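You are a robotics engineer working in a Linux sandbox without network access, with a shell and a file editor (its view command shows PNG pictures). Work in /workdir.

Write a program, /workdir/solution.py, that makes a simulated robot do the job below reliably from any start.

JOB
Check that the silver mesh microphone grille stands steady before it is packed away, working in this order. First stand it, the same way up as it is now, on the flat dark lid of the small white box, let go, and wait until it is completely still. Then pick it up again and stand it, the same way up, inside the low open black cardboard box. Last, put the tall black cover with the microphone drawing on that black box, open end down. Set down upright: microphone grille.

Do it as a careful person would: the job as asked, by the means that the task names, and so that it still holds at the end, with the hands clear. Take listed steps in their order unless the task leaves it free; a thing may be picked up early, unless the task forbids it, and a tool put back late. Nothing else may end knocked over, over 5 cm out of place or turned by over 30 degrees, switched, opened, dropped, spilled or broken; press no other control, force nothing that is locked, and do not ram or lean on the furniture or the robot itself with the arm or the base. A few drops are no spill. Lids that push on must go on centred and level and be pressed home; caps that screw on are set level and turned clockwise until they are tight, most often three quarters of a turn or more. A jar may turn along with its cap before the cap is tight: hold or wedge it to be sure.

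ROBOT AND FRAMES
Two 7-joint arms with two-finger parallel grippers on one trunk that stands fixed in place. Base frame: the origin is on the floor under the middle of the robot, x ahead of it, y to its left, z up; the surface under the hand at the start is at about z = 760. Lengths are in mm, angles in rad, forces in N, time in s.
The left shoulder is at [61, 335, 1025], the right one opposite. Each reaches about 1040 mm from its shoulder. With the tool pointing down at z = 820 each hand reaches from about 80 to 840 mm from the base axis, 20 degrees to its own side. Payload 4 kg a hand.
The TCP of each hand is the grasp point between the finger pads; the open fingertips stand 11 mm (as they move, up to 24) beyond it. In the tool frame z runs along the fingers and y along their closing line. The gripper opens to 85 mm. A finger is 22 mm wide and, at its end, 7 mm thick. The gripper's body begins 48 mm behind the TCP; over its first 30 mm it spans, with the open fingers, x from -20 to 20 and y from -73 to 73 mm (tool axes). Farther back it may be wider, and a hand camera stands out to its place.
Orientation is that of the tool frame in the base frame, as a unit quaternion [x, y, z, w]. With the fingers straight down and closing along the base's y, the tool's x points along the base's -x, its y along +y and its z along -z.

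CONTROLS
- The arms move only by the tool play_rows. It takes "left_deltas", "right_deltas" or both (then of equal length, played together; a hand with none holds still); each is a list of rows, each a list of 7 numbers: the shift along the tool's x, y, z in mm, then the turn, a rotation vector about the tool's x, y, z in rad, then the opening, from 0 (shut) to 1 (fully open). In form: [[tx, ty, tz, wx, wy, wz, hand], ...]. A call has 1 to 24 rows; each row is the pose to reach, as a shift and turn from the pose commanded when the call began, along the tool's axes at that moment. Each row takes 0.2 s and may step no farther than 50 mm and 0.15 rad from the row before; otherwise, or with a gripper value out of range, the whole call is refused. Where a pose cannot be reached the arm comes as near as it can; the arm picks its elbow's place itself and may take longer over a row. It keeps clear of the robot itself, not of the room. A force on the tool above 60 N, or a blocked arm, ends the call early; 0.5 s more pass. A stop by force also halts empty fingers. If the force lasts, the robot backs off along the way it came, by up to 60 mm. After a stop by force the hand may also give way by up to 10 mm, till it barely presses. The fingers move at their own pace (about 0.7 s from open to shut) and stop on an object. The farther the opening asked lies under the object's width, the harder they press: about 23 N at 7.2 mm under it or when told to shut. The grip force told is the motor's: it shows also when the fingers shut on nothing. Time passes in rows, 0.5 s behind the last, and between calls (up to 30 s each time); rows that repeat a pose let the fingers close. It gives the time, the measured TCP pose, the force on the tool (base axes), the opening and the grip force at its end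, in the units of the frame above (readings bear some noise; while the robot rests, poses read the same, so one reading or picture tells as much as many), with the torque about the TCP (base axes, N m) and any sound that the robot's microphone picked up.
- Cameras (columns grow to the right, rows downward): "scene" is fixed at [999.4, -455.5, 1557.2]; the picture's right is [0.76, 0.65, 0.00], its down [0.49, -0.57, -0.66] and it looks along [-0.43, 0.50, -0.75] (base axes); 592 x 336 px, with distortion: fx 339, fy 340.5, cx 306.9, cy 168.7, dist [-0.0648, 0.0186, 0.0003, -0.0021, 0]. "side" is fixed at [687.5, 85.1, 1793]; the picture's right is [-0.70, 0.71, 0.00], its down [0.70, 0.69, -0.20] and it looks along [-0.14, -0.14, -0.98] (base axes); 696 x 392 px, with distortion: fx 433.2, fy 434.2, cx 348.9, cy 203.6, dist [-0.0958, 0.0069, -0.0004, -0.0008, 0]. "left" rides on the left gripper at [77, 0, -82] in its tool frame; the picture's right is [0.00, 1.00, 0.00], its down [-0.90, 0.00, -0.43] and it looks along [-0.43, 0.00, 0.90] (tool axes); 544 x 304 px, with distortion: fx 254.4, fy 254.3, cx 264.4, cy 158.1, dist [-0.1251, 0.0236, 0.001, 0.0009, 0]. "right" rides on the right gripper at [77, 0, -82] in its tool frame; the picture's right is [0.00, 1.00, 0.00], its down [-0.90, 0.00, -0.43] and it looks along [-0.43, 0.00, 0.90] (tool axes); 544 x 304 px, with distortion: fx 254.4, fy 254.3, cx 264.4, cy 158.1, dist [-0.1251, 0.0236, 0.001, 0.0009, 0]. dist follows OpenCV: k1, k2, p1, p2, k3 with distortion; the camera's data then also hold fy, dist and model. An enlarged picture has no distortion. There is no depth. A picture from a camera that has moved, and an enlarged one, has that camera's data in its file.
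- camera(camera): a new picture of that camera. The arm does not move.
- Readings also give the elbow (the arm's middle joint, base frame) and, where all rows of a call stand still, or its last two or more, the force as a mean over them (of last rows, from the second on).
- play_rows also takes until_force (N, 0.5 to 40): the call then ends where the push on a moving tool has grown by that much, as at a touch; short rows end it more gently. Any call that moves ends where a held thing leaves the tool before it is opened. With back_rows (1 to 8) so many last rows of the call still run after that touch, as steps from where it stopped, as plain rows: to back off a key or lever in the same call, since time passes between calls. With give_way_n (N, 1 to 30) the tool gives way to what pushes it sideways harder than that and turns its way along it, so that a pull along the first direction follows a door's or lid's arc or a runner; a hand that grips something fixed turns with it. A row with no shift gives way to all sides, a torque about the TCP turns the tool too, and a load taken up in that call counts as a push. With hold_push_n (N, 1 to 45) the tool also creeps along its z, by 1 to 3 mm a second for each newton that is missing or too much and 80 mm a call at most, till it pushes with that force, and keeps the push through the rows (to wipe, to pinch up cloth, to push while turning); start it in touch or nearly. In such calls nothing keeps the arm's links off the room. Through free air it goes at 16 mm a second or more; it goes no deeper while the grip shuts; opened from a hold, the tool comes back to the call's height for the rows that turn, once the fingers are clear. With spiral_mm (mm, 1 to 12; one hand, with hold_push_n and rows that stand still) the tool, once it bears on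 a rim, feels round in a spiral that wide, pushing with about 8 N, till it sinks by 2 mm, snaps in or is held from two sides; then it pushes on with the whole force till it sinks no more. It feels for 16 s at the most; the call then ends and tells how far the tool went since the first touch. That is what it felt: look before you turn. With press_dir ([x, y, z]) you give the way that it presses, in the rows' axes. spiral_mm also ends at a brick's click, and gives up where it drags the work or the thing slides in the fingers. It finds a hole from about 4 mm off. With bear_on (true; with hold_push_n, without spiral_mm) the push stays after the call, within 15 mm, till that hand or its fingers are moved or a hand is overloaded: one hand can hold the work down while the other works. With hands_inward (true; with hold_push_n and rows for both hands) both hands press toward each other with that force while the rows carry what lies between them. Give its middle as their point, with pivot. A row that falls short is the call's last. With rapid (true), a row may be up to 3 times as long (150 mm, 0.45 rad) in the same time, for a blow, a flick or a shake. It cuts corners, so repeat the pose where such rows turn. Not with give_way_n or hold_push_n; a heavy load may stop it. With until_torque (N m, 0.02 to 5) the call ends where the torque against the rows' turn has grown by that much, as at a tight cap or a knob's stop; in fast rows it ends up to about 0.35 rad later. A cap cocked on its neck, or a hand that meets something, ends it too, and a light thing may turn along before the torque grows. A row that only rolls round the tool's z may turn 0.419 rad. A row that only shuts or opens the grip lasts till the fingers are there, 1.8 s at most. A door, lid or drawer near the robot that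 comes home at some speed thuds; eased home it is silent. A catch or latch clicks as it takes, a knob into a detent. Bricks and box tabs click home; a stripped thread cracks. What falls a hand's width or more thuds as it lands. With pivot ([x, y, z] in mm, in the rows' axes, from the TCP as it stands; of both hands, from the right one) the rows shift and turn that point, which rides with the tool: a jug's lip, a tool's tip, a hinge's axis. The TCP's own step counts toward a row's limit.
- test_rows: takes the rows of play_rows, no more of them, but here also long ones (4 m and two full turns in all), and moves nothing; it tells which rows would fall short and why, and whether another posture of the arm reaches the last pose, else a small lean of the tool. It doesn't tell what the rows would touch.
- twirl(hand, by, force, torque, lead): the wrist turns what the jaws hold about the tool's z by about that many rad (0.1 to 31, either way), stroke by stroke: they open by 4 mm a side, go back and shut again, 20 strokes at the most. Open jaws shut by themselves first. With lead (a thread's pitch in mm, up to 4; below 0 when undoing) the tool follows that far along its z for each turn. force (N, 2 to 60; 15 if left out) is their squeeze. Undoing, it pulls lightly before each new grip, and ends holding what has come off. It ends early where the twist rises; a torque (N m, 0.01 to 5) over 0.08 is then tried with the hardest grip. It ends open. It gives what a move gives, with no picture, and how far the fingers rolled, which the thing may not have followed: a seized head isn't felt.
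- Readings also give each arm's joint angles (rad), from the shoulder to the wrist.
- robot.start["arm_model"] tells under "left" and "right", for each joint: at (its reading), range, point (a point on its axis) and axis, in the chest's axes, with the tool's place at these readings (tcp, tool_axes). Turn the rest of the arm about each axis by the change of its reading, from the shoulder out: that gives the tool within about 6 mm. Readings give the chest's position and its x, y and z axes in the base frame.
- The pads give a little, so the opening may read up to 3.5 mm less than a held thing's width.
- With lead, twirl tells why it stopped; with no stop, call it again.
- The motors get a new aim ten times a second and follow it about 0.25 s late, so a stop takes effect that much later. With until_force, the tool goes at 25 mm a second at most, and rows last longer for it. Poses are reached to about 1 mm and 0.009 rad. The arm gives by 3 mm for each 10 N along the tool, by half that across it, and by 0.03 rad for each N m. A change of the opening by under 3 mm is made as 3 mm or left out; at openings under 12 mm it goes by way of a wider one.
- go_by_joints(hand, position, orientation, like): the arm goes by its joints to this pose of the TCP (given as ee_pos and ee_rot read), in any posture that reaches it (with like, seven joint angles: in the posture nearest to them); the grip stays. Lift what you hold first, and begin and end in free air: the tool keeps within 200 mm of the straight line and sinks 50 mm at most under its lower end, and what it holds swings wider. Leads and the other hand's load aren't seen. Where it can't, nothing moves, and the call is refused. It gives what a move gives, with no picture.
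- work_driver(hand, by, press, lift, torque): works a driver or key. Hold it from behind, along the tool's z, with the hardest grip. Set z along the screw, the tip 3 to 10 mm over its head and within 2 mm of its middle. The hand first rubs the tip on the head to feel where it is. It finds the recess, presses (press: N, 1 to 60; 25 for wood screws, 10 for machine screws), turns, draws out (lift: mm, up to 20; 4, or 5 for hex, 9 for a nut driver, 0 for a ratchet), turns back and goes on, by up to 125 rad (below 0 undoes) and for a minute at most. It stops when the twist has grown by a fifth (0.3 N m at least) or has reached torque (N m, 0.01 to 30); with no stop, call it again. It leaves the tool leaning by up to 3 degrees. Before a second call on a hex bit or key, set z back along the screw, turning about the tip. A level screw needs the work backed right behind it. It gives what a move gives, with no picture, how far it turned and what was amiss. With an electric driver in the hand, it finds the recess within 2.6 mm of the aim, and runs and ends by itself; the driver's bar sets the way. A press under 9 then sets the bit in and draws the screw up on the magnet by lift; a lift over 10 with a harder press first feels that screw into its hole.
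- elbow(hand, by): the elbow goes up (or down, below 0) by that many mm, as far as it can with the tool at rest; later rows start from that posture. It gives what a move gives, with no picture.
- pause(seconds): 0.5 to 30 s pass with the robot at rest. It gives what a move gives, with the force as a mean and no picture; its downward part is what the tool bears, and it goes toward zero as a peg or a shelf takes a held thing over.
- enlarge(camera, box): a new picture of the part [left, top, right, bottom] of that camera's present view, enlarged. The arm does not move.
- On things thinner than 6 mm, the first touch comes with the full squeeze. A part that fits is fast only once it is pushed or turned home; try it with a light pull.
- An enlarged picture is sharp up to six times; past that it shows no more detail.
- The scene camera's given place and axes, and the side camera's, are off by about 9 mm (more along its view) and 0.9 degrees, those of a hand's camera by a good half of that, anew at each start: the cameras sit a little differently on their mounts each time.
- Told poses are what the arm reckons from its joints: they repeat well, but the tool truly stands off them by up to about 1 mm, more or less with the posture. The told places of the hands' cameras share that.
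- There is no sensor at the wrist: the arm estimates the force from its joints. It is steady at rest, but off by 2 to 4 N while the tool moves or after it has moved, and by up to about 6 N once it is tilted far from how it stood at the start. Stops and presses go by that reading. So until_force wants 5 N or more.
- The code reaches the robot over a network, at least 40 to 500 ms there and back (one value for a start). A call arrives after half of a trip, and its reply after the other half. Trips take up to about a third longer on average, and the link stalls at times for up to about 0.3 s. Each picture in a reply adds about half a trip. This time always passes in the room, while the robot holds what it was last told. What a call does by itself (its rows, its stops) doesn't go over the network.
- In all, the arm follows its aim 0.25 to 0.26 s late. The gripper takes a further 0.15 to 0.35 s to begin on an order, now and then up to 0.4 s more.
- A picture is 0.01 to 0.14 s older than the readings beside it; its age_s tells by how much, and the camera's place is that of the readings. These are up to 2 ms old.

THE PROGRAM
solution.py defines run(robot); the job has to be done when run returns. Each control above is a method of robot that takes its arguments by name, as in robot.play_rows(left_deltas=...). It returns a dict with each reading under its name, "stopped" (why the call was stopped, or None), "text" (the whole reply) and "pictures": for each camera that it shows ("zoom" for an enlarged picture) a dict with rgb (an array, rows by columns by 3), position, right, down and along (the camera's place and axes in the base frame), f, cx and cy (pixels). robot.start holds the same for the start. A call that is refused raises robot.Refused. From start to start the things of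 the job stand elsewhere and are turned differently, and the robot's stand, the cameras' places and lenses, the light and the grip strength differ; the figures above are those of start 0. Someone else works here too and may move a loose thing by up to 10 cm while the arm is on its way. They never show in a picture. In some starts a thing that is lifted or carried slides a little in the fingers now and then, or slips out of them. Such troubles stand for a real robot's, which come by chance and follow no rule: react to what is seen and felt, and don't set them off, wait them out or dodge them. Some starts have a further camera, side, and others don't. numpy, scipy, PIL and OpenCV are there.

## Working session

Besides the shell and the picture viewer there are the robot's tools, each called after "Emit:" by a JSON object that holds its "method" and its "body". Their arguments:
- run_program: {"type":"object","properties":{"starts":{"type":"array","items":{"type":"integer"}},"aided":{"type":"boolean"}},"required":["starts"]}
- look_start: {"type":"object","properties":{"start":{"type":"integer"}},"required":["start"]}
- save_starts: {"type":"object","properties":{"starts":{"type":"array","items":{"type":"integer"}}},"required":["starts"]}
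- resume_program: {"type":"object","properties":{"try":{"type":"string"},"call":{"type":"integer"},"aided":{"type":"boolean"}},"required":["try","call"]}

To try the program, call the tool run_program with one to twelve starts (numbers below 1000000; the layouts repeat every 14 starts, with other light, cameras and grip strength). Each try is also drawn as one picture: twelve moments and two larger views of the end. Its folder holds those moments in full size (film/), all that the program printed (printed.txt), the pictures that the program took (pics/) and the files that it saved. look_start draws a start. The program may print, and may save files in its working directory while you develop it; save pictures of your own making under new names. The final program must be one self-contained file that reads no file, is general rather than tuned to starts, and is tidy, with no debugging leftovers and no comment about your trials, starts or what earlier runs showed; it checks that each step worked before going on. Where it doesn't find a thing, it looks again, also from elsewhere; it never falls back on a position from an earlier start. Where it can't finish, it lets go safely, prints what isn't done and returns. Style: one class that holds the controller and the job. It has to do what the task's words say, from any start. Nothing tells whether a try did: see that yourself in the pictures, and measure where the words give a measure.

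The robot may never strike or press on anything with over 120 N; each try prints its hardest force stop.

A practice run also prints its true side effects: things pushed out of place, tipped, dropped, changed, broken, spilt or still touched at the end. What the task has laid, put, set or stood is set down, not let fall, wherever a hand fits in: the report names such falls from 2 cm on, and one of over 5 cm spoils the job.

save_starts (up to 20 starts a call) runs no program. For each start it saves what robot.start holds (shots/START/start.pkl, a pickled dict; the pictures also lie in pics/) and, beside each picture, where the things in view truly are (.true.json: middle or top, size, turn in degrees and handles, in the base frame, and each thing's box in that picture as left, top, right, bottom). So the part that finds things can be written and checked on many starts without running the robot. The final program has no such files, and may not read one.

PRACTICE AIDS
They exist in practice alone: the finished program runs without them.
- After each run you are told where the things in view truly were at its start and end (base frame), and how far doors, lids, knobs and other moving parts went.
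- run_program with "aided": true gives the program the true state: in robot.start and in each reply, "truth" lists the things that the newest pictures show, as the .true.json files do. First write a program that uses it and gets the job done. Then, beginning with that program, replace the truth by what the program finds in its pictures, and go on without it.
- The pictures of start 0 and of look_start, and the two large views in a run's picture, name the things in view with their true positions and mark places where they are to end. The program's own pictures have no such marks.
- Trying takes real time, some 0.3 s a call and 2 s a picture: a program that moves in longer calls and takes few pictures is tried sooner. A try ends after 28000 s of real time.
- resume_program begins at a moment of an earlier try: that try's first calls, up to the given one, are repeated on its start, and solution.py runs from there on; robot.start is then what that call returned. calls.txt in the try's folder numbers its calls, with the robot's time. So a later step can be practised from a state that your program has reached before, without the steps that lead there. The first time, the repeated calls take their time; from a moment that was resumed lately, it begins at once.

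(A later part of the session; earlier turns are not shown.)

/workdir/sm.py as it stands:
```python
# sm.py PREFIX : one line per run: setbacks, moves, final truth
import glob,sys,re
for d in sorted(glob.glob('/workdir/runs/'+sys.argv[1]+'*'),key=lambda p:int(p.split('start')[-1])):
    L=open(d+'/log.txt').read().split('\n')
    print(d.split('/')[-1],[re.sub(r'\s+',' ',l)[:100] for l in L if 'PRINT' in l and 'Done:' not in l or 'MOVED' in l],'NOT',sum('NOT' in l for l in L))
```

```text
truly, at the end (base frame, mm): microphone grille middle [882.0, -34.0, 791.0], turned -111.0 degrees; cable box lid middle [868.0, -138.0, 807.0], turned -112.0 degrees; microphone box top [896.0, -42.0, 764.0], turned -115.0 degrees; microphone box lid middle [896.0, -43.0, 827.0], turned 65.0 degrees; microphone box middle [896.0, -42.0, 785.0], turned -115.0 degrees; high a piano key middle [681.0, 33.0, 783.0], turned to -0.0 degrees (shut 0.0, open 4.0); high g piano key middle [693.0, 50.0, 783.0], turned to -0.0 degrees (shut 0.0, open 4.0); high b piano key middle [671.0, 13.0, 783.0], turned to -0.0 degrees (shut 0.0, open 4.0); high a sharp piano key middle [697.0, 8.0, 787.0], turned to -0.0 degrees (shut 0.0, open 4.0); top c piano key middle [662.0, -4.0, 783.0], turned to -0.0 degrees (shut 0.0, open 4.0); high g sharp piano key middle [710.0, 25.0, 787.0], turned to -0.0 degrees (shut 0.0, open 4.0); high f piano key middle [709.0, 64.0, 783.0], turned to -0.0 degrees (shut 0.0, open 4.0); high f sharp piano key middle [722.0, 41.0, 787.0], turned to -0.0 degrees (shut 0.0, open 4.0); high e piano key middle [720.0, 79.0, 783.0], turned to -0.0 degrees (shut 0.0, open 4.0); high d piano key middle [730.0, 99.0, 783.0], turned to -0.0 degrees (shut 0.0, open 4.0); high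 d sharp piano key middle [746.0, 74.0, 787.0], turned to -0.0 degrees (shut 0.0, open 4.0)
truly, parts that move: top c piano key turns from 0 (shut) to 4 (open) degrees: -0 at the start, -0 to -0 on the way, -0 at the end; high b piano key turns from 0 (shut) to 4 (open) degrees: -0 at the start, -0 to -0 on the way, -0 at the end; earphone case lid turns from 0 (shut) to 120 (open) degrees: -0 at the start, -0 to -0 on the way, -0 at the end; high a piano key turns from 0 (shut) to 4 (open) degrees: -0 at the start, -0 to -0 on the way, -0 at the end; high g piano key turns from 0 (shut) to 4 (open) degrees: -0 at the start, -0 to -0 on the way, -0 at the end; high f piano key turns from 0 (shut) to 4 (open) degrees: -0 at the start, -0 to -0 on the way, -0 at the end; high a sharp piano key turns from 0 (shut) to 4 (open) degrees: -0 at the start, -0 to -0 on the way, -0 at the end; high e piano key turns from 0 (shut) to 4 (open) degrees: -0 at the start, -0 to -0 on the way, -0 at the end
Done: the grille stood steady and is packed under its cover.

start 49: the program ran to its end; ended at 266 s after 165 calls; force stops 0; side effects: none; picture: runs/026_start49/film.png
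truly, at the start (base frame, mm): microphone grille middle [483.0, 86.0, 787.0], turned -92.0 degrees; cable box lid middle [868.0, -87.0, 807.0], turned -112.0 degrees; microphone box top [893.0, 5.0, 764.0], turned -115.0 degrees; microphone box lid middle [478.0, -66.0, 823.0], turned -152.0 degrees; microphone box middle [893.0, 5.0, 785.0], turned -115.0 degrees; music keyboard cord middle [621.0, -87.0, 768.0]; top c piano key middle [662.0, 46.0, 783.0], turned to -0.0 degrees (shut 0.0, open 4.0); high b piano key middle [671.0, 64.0, 783.0], turned to -0.0 degrees (shut 0.0, open 4.0); high a piano key middle [681.0, 83.0, 783.0], turned to -0.0 degrees (shut 0.0, open 4.0); high g piano key middle [693.0, 100.0, 783.0], turned to -0.0 degrees (shut 0.0, open 4.0); high a sharp piano key middle [697.0, 58.0, 787.0], turned to -0.0 degrees (shut 0.0, open 4.0); high f piano key middle [709.0, 115.0, 783.0], turned to -0.0 degrees (shut 0.0, open 4.0); high g sharp piano key middle [710.0, 75.0, 787.0], turned to -0.0 degrees (shut 0.0, open 4.0); high e piano key middle [720.0, 129.0, 783.0], turned to -0.0 degrees (shut 0.0, open 4.0); high f sharp piano key middle [722.0, 91.0, 787.0], turned to -0.0 degrees (shut 0.0, open 4.0); earphone case lid middle [430.0, 450.0, 779.0], turned to -0.0 degrees (shut 0.0, open 120.0)
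truly, at the end (base frame, mm): microphone grille middle [881.0, 14.0, 791.0], turned -60.0 degrees; cable box lid middle [868.0, -87.0, 807.0], turned -112.0 degrees; microphone box top [896.0, 7.0, 764.0], turned -115.0 degrees; microphone box lid middle [897.0, 6.0, 827.0], turned -115.0 degrees; microphone box middle [896.0, 7.0, 785.0], turned -115.0 degrees; high a piano key middle [681.0, 83.0, 783.0], turned to -0.0 degrees (shut 0.0, open 4.0); high g piano key middle [693.0, 100.0, 783.0], turned to -0.0 degrees (shut 0.0, open 4.0); high b piano key middle [671.0, 64.0, 783.0], turned to -0.0 degrees (shut 0.0, open 4.0); high a sharp piano key middle [697.0, 58.0, 787.0], turned to -0.0 degrees (shut 0.0, open 4.0); top c piano key middle [662.0, 46.0, 783.0], turned to -0.0 degrees (shut 0.0, open 4.0); high g sharp piano key middle [710.0, 75.0, 787.0], turned to -0.0 degrees (shut 0.0, open 4.0); high f piano key middle [709.0, 115.0, 783.0], turned to -0.0 degrees (shut 0.0, open 4.0); high f sharp piano key middle [722.0, 91.0, 787.0], turned to -0.0 degrees (shut 0.0, open 4.0); high e piano key middle [720.0, 129.0, 783.0], turned to -0.0 degrees (shut 0.0, open 4.0); high d piano key middle [730.0, 149.0, 783.0], turned to -0.0 degrees (shut 0.0, open 4.0); high d sharp piano key middle [746.0, 124.0, 787.0], turned to -0.0 degrees (shut 0.0, open 4.0)
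truly, parts that move: top c piano key turns from 0 (shut) to 4 (open) degrees: -0 at the start, -0 to -0 on the way, -0 at the end; high b piano key turns from 0 (shut) to 4 (open) degrees: -0 at the start, -0 to -0 on the way, -0 at the end; high a piano key turns from 0 (shut) to 4 (open) degrees: -0 at the start, -0 to -0 on the way, -0 at the end; high g piano key turns from 0 (shut) to 4 (open) degrees: -0 at the start, -0 to -0 on the way, -0 at the end; high a sharp piano key turns from 0 (shut) to 4 (open) degrees: -0 at the start, -0 to -0 on the way, -0 at the end; high f piano key turns from 0 (shut) to 4 (open) degrees: -0 at the start, -0 to -0 on the way, -0 at the end; high g sharp piano key turns from 0 (shut) to 4 (open) degrees: -0 at the start, -0 to -0 on the way, -0 at the end; high e piano key turns from 0 (shut) to 4 (open) degrees: -0 at the start, -0 to -0 on the way, -0 at the end
Done: the grille stood steady and is packed under its cover.

start 50: the program ran to its end; ended at 214 s after 158 calls; force stops 0; side effects: none; picture: runs/026_start50/film.png
truly, at the start (base frame, mm): microphone grille middle [427.0, 273.0, 787.0], turned 162.0 degrees; cable box lid middle [918.0, -38.0, 807.0], turned -112.0 degrees; microphone box top [943.0, 55.0, 764.0], turned -115.0 degrees; microphone box lid middle [550.0, 43.0, 823.0], turned 99.0 degrees; microphone box middle [943.0, 55.0, 785.0], turned -115.0 degrees; music keyboard cord middle [671.0, -37.0, 768.0]; earphone case lid middle [480.0, 500.0, 779.0], turned to -0.0 degrees (shut 0.0, open 120.0); earphone case middle [480.0, 500.0, 766.0], turned -90.0 degrees; mouse pad middle [703.0, 384.0, 761.0], turned -118.0 degrees; sticky note middle [884.0, 351.0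, 1002.0], turned -112.0 degrees; top c piano key middle [712.0, 96.0, 783.0], turned to -0.0 degrees (shut 0.0, open 4.0)
truly, at the end (base frame, mm): microphone grille middle [933.0, 63.0, 791.0], turned -158.0 degrees; cable box lid middle [918.0, -38.0, 807.0], turned -112.0 degrees; microphone box top [947.0, 57.0, 764.0], turned -115.0 degrees; microphone box lid middle [947.0, 57.0, 827.0], turned 65.0 degrees; microphone box middle [947.0, 57.0, 785.0], turned -115.0 degrees; high a piano key middle [731.0, 133.0, 783.0], turned to -0.0 degrees (shut 0.0, open 4.0); high b piano key middle [721.0, 113.0, 783.0], turned to -0.0 degrees (shut 0.0, open 4.0); high g piano key middle [743.0, 150.0, 783.0], turned to -0.0 degrees (shut 0.0, open 4.0); top c piano key middle [712.0, 96.0, 783.0], turned to -0.0 degrees (shut 0.0, open 4.0); high f piano key middle [759.0, 164.0, 783.0], turned to -0.0 degrees (shut 0.0, open 4.0); high a sharp piano key middle [747.0, 108.0, 787.0], turned to -0.0 degrees (shut 0.0, open 4.0); high g sharp piano key middle [760.0, 125.0, 787.0], turned to -0.0 degrees (shut 0.0, open 4.0); high e piano key middle [770.0, 179.0, 783.0], turned to -0.0 degrees (shut 0.0, open 4.0); high f sharp piano key middle [772.0, 141.0, 787.0], turned to -0.0 degrees (shut 0.0, open 4.0); high d piano key middle [780.0, 199.0, 783.0], turned to -0.0 degrees (shut 0.0, open 4.0); high d sharp piano key middle [796.0, 174.0, 787.0], turned to -0.0 degrees (shut 0.0, open 4.0)
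truly, parts that move: earphone case lid turns from 0 (shut) to 120 (open) degrees: -0 at the start, -0 to -0 on the way, -0 at the end; top c piano key turns from 0 (shut) to 4 (open) degrees: -0 at the start, -0 to -0 on the way, -0 at the end; high b piano key turns from 0 (shut) to 4 (open) degrees: -0 at the start, -0 to -0 on the way, -0 at the end; high a piano key turns from 0 (shut) to 4 (open) degrees: -0 at the start, -0 to -0 on the way, -0 at the end; high g piano key turns from 0 (shut) to 4 (open) degrees: -0 at the start, -0 to -0 on the way, -0 at the end; high a sharp piano key turns from 0 (shut) to 4 (open) degrees: -0 at the start, -0 to -0 on the way, -0 at the end; high g sharp piano key turns from 0 (shut) to 4 (open) degrees: -0 at the start, -0 to -0 on the way, -0 at the end; high f sharp piano key turns from 0 (shut) to 4 (open) degrees: -0 at the start, -0 to -0 on the way, -0 at the end
Done: the grille stood steady and is packed under its cover.

start 51: the program ran to its end; ended at 248 s after 166 calls; force stops 0; side effects: none; picture: runs/026_start51/film.png
truly, at the start (base frame, mm): microphone grille middle [411.0, 166.0, 787.0], turned 38.0 degrees; cable box lid middle [868.0, -88.0, 807.0], turned -112.0 degrees; microphone box top [893.0, 5.0, 764.0], turned -115.0 degrees; microphone box lid middle [473.0, -135.0, 823.0], turned 152.0 degrees; microphone box middle [893.0, 5.0, 785.0], turned -115.0 degrees; earphone case lid middle [430.0, 450.0, 779.0], turned to -0.0 degrees (shut 0.0, open 120.0); mouse pad middle [653.0, 334.0, 761.0], turned -118.0 degrees; earphone case middle [430.0, 450.0, 766.0], turned -90.0 degrees; computer mouse middle [685.0, 389.0, 786.0], turned -108.0 degrees; right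 mouse button middle [716.0, 360.0, 786.0], slid to -0.0 (shut 0.0, open 1.0); sticky note middle [834.0, 301.0, 1002.0], turned -112.0 degrees; scroll wheel middle [718.0, 374.0, 790.0], turned to -0.0 degrees (shut 0.0, open 360.0); high g piano key middle [693.0, 100.0, 783.0], turned to -0.0 degrees (shut 0.0, open 4.0); high a piano key middle [681.0, 83.0, 783.0], turned to -0.0 degrees (shut 0.0, open 4.0); high f piano key middle [709.0, 114.0, 783.0], turned to -0.0 degrees (shut 0.0, open 4.0); high b piano key middle [671.0, 63.0, 783.0], turned to -0.0 degrees (shut 0.0, open 4.0)
truly, at the end (base frame, mm): microphone grille middle [883.0, 13.0, 791.0], turned 86.0 degrees; cable box lid middle [868.0, -88.0, 807.0], turned -112.0 degrees; microphone box top [897.0, 6.0, 764.0], turned -116.0 degrees; microphone box lid middle [897.0, 5.0, 827.0], turned -116.0 degrees; microphone box middle [897.0, 6.0, 785.0], turned -116.0 degrees; high a piano key middle [681.0, 83.0, 783.0], turned to -0.0 degrees (shut 0.0, open 4.0); high g piano key middle [693.0, 100.0, 783.0], turned to -0.0 degrees (shut 0.0, open 4.0); high b piano key middle [671.0, 63.0, 783.0], turned to -0.0 degrees (shut 0.0, open 4.0); high a sharp piano key middle [697.0, 58.0, 787.0], turned to -0.0 degrees (shut 0.0, open 4.0); high g sharp piano key middle [710.0, 75.0, 787.0], turned to -0.0 degrees (shut 0.0, open 4.0); top c piano key middle [662.0, 46.0, 783.0], turned to -0.0 degrees (shut 0.0, open 4.0); high f piano key middle [709.0, 114.0, 783.0], turned to -0.0 degrees (shut 0.0, open 4.0); high f sharp piano key middle [722.0, 91.0, 787.0], turned to -0.0 degrees (shut 0.0, open 4.0); high e piano key middle [720.0, 129.0, 783.0], turned to -0.0 degrees (shut 0.0, open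 4.0); high d piano key middle [730.0, 149.0, 783.0], turned to -0.0 degrees (shut 0.0, open 4.0); high d sharp piano key middle [746.0, 124.0, 787.0], turned to -0.0 degrees (shut 0.0, open 4.0)
truly, parts that move: earphone case lid turns from 0 (shut) to 120 (open) degrees: -0 at the start, -0 to -0 on the way, -0 at the end; right mouse button slides from 0 (shut) to 1 (open) mm: -0 at the start, -0 to -0 on the way, -0 at the end; scroll wheel turns from 0 (shut) to 360 (open) degrees: -0 at the start, -0 to -0 on the way, -0 at the end; high g piano key turns from 0 (shut) to 4 (open) degrees: -0 at the start, -0 to -0 on the way, -0 at the end; high a piano key turns from 0 (shut) to 4 (open) degrees: -0 at the start, -0 to -0 on the way, -0 at the end; high f piano key turns from 0 (shut) to 4 (open) degrees: -0 at the start, -0 to -0 on the way, -0 at the end; high b piano key turns from 0 (shut) to 4 (open) degrees: -0 at the start, -0 to -0 on the way, -0 at the end; top c piano key turns from 0 (shut) to 4 (open) degrees: -0 at the start, -0 to -0 on the way, -0 at the end
Done: the grille stood steady and is packed under its cover.

start 52: the program ran to its end; ended at 308 s after 164 calls; force stops 0; side effects: none; picture: runs/026_start52/film.png
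truly, at the start (base frame, mm): microphone grille middle [384.0, 81.0, 787.0], turned 144.0 degrees; cable box lid middle [868.0, -138.0, 807.0], turned -112.0 degrees; microphone box top [893.0, -45.0, 764.0], turned -115.0 degrees; microphone box lid middle [485.0, -84.0, 823.0], turned -8.0 degrees; microphone box middle [893.0, -45.0, 785.0], turned -115.0 degrees; music keyboard cord middle [621.0, -137.0, 768.0]; high b piano key middle [671.0, 13.0, 783.0], turned to -0.0 degrees (shut 0.0, open 4.0); top c piano key middle [662.0, -4.0, 783.0], turned to -0.0 degrees (shut 0.0, open 4.0); high a piano key middle [681.0, 33.0, 783.0], turned to -0.0 degrees (shut 0.0, open 4.0); high g piano key middle [693.0, 50.0, 783.0], turned to -0.0 degrees (shut 0.0, open 4.0); high f piano key middle [709.0, 64.0, 783.0], turned to -0.0 degrees (shut 0.0, open 4.0); high a sharp piano key middle [697.0, 8.0, 787.0], turned to -0.0 degrees (shut 0.0, open 4.0); earphone case lid middle [430.0, 400.0, 779.0], turned to -0.0 degrees (shut 0.0, open 120.0); high e piano key middle [720.0, 79.0, 783.0], turned to -0.0 degrees (shut 0.0, open 4.0); high g sharp piano key middle [710.0, 25.0, 787.0], turned to -0.0 degrees (shut 0.0, open 4.0); mouse pad middle [653.0, 284.0, 761.0], turned -118.0 degrees
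truly, at the end (base frame, mm): microphone grille middle [886.0, -37.0, 791.0], turned -156.0 degrees; cable box lid middle [868.0, -138.0, 807.0], turned -112.0 degrees; microphone box top [899.0, -44.0, 764.0], turned -115.0 degrees; microphone box lid middle [899.0, -44.0, 827.0], turned 65.0 degrees; microphone box middle [899.0, -44.0, 785.0], turned -115.0 degrees; high a piano key middle [681.0, 33.0, 783.0], turned to -0.0 degrees (shut 0.0, open 4.0); high g piano key middle [693.0, 50.0, 783.0], turned to -0.0 degrees (shut 0.0, open 4.0); high b piano key middle [671.0, 13.0, 783.0], turned to -0.0 degrees (shut 0.0, open 4.0); high a sharp piano key middle [697.0, 8.0, 787.0], turned to -0.0 degrees (shut 0.0, open 4.0); high g sharp piano key middle [710.0, 25.0, 787.0], turned to -0.0 degrees (shut 0.0, open 4.0); top c piano key middle [662.0, -4.0, 783.0], turned to -0.0 degrees (shut 0.0, open 4.0); high f piano key middle [709.0, 64.0, 783.0], turned to -0.0 degrees (shut 0.0, open 4.0); high f sharp piano key middle [722.0, 41.0, 787.0], turned to -0.0 degrees (shut 0.0, open 4.0); high e piano key middle [720.0, 79.0, 783.0], turned to -0.0 degrees (shut 0.0, open 4.0); high d piano key middle [730.0, 99.0, 783.0], turned to -0.0 degrees (shut 0.0, open 4.0); high d sharp piano key middle [746.0, 74.0, 787.0], turned to -0.0 degrees (shut 0.0, open 4.0)
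truly, parts that move: high b piano key turns from 0 (shut) to 4 (open) degrees: -0 at the start, -0 to -0 on the way, -0 at the end; top c piano key turns from 0 (shut) to 4 (open) degrees: -0 at the start, -0 to -0 on the way, -0 at the end; high a piano key turns from 0 (shut) to 4 (open) degrees: -0 at the start, -0 to -0 on the way, -0 at the end; high g piano key turns from 0 (shut) to 4 (open) degrees: -0 at the start, -0 to -0 on the way, -0 at the end; high f piano key turns from 0 (shut) to 4 (open) degrees: -0 at the start, -0 to -0 on the way, -0 at the end; high a sharp piano key turns from 0 (shut) to 4 (open) degrees: -0 at the start, -0 to -0 on the way, -0 at the end; earphone case lid turns from 0 (shut) to 120 (open) degrees: -0 at the start, -0 to -0 on the way, -0 at the end; high e piano key turns from 0 (shut) to 4 (open) degrees: -0 at the start, -0 to -0 on the way, -0 at the end
Done: the grille stood steady and is packed under its cover.

start 53: the program ran to its end; ended at 253 s after 166 calls; force stops 0; side effects: none; picture: runs/026_start53/film.png
truly, at the start (base frame, mm): microphone grille middle [416.0, 24.0, 787.0], turned 146.0 degrees; cable box lid middle [868.0, -88.0, 807.0], turned -112.0 degrees; microphone box top [893.0, 5.0, 764.0], turned -115.0 degrees; microphone box lid middle [515.0, -15.0, 823.0], turned -19.0 degrees; microphone box middle [893.0, 5.0, 785.0], turned -115.0 degrees; mouse pad middle [653.0, 334.0, 761.0], turned -118.0 degrees; earphone case lid middle [430.0, 450.0, 779.0], turned to -0.0 degrees (shut 0.0, open 120.0); high a piano key middle [681.0, 83.0, 783.0], turned to -0.0 degrees (shut 0.0, open 4.0); high g piano key middle [693.0, 100.0, 783.0], turned to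 -0.0 degrees (shut 0.0, open 4.0); high b piano key middle [671.0, 63.0, 783.0], turned to -0.0 degrees (shut 0.0, open 4.0); high f piano key middle [709.0, 114.0, 783.0], turned to -0.0 degrees (shut 0.0, open 4.0); sticky note middle [834.0, 301.0, 1002.0], turned -112.0 degrees; earphone case middle [430.0, 450.0, 766.0], turned -90.0 degrees; high e piano key middle [720.0, 129.0, 783.0], turned to -0.0 degrees (shut 0.0, open 4.0); top c piano key middle [662.0, 46.0, 783.0], turned to -0.0 degrees (shut 0.0, open 4.0); high d piano key middle [730.0, 149.0, 783.0], turned to -0.0 degrees (shut 0.0, open 4.0)
truly, at the end (base frame, mm): microphone grille middle [883.0, 13.0, 791.0], turned -167.0 degrees; cable box lid middle [868.0, -88.0, 807.0], turned -112.0 degrees; microphone box top [897.0, 6.0, 764.0], turned -116.0 degrees; microphone box lid middle [897.0, 6.0, 827.0], turned 65.0 degrees; microphone box middle [897.0, 6.0, 785.0], turned -116.0 degrees; high a piano key middle [681.0, 83.0, 783.0], turned to -0.0 degrees (shut 0.0, open 4.0); high g piano key middle [693.0, 100.0, 783.0], turned to -0.0 degrees (shut 0.0, open 4.0); high b piano key middle [671.0, 63.0, 783.0], turned to -0.0 degrees (shut 0.0, open 4.0); high a sharp piano key middle [697.0, 58.0, 787.0], turned to -0.0 degrees (shut 0.0, open 4.0); high g sharp piano key middle [710.0, 75.0, 787.0], turned to -0.0 degrees (shut 0.0, open 4.0); top c piano key middle [662.0, 46.0, 783.0], turned to -0.0 degrees (shut 0.0, open 4.0); high f piano key middle [709.0, 114.0, 783.0], turned to -0.0 degrees (shut 0.0, open 4.0); high f sharp piano key middle [722.0, 91.0, 787.0], turned to -0.0 degrees (shut 0.0, open 4.0); high e piano key middle [720.0, 129.0, 783.0], turned to -0.0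 degrees (shut 0.0, open 4.0); high d piano key middle [730.0, 149.0, 783.0], turned to -0.0 degrees (shut 0.0, open 4.0); high d sharp piano key middle [746.0, 124.0, 787.0], turned to -0.0 degrees (shut 0.0, open 4.0)
truly, parts that move: earphone case lid turns from 0 (shut) to 120 (open) degrees: -0 at the start, -0 to -0 on the way, -0 at the end; high a piano key turns from 0 (shut) to 4 (open) degrees: -0 at the start, -0 to -0 on the way, -0 at the end; high g piano key turns from 0 (shut) to 4 (open) degrees: -0 at the start, -0 to -0 on the way, -0 at the end; high b piano key turns from 0 (shut) to 4 (open) degrees: -0 at the start, -0 to -0 on the way, -0 at the end; high f piano key turns from 0 (shut) to 4 (open) degrees: -0 at the start, -0 to -0 on the way, -0 at the end; high e piano key turns from 0 (shut) to 4 (open) degrees: -0 at the start, -0 to -0 on the way, -0 at the end; top c piano key turns from 0 (shut) to 4 (open) degrees: -0 at the start, -0 to -0 on the way, -0 at the end; high d piano key turns from 0 (shut) to 4 (open) degrees: -0 at the start, -0 to -0 on the way, -0 at the end
Done: the grille stood steady and is packed under its cover.
```

```bash
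cd /workdir && ls && wc -l src/*.py && python sm.py 026
```

```text
__pycache__
aided2.py
b1.py
b2.py
b2.sh
b3.py
b4.py
b5.py
b6.py
base.py
cal.py
dv.py
ed.py
exp8.py
exp9.py
h1.py
h2.py
h3.py
h4.py
h5.py
h6.py
h7.py
keep_016_dev.py
kin.py
lg.sh
lib.py
mk.sh
mkres.py
mont.py
o1.txt
o2.txt
pics
runs
shots
sl.py
sm.py
solution.py
src
src_024
st.py
st2.py
st3.py
start0
t1.py
t2.py
t3.py
t4.py
t5.py
t6.py
v
   78 src/a_geometry.py
   71 src/b_shapes.py
  264 src/c_vision.py
  592 src/d_robot.py
   17 src/x1.py
   29 src/x2.py
   21 src/y_drop.py
   45 src/z_dev.py
 1117 total
026_start42 [' 45 98.7 PRINT Setback: the hand did not get up: stopped in row 5 (left hand): the held thing left t', '112 188.3 PRINT Setback: the hand did not get through: stopped in row 18 (left hand): the held thing', '159 269.4 PRINT Setback: the place is out of safe reach', '167 281.3 PRINT Setback: the place is out of safe reach', '175 288.8 PRINT Setback: the place is out of safe reach', '183 296.3 PRINT Setback: the place is out of safe reach', '187 302.0 PRINT Not done: standing the grille in the black box; putting the cover on the black box'] NOT 14
026_start43 [] NOT 0
026_start44 [] NOT 0
026_start45 [] NOT 0
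026_start46 ['133 245.3 PRINT Setback: the hand did not get through: stopped in row 14 (left hand): the held thing', '149 288.0 PRINT Setback: the place is out of safe reach', '164 328.7 PRINT Setback: the place is out of safe reach', '179 369.3 PRINT Setback: the place is out of safe reach', '194 409.6 PRINT Setback: the place is out of safe reach', '198 420.1 PRINT Not done: putting the cover on the black box'] NOT 0
026_start47 [] NOT 0
026_start48 [] NOT 0
026_start49 [] NOT 0
026_start50 [] NOT 0
026_start51 [] NOT 0
026_start52 [] NOT 0
026_start53 [] NOT 0
```

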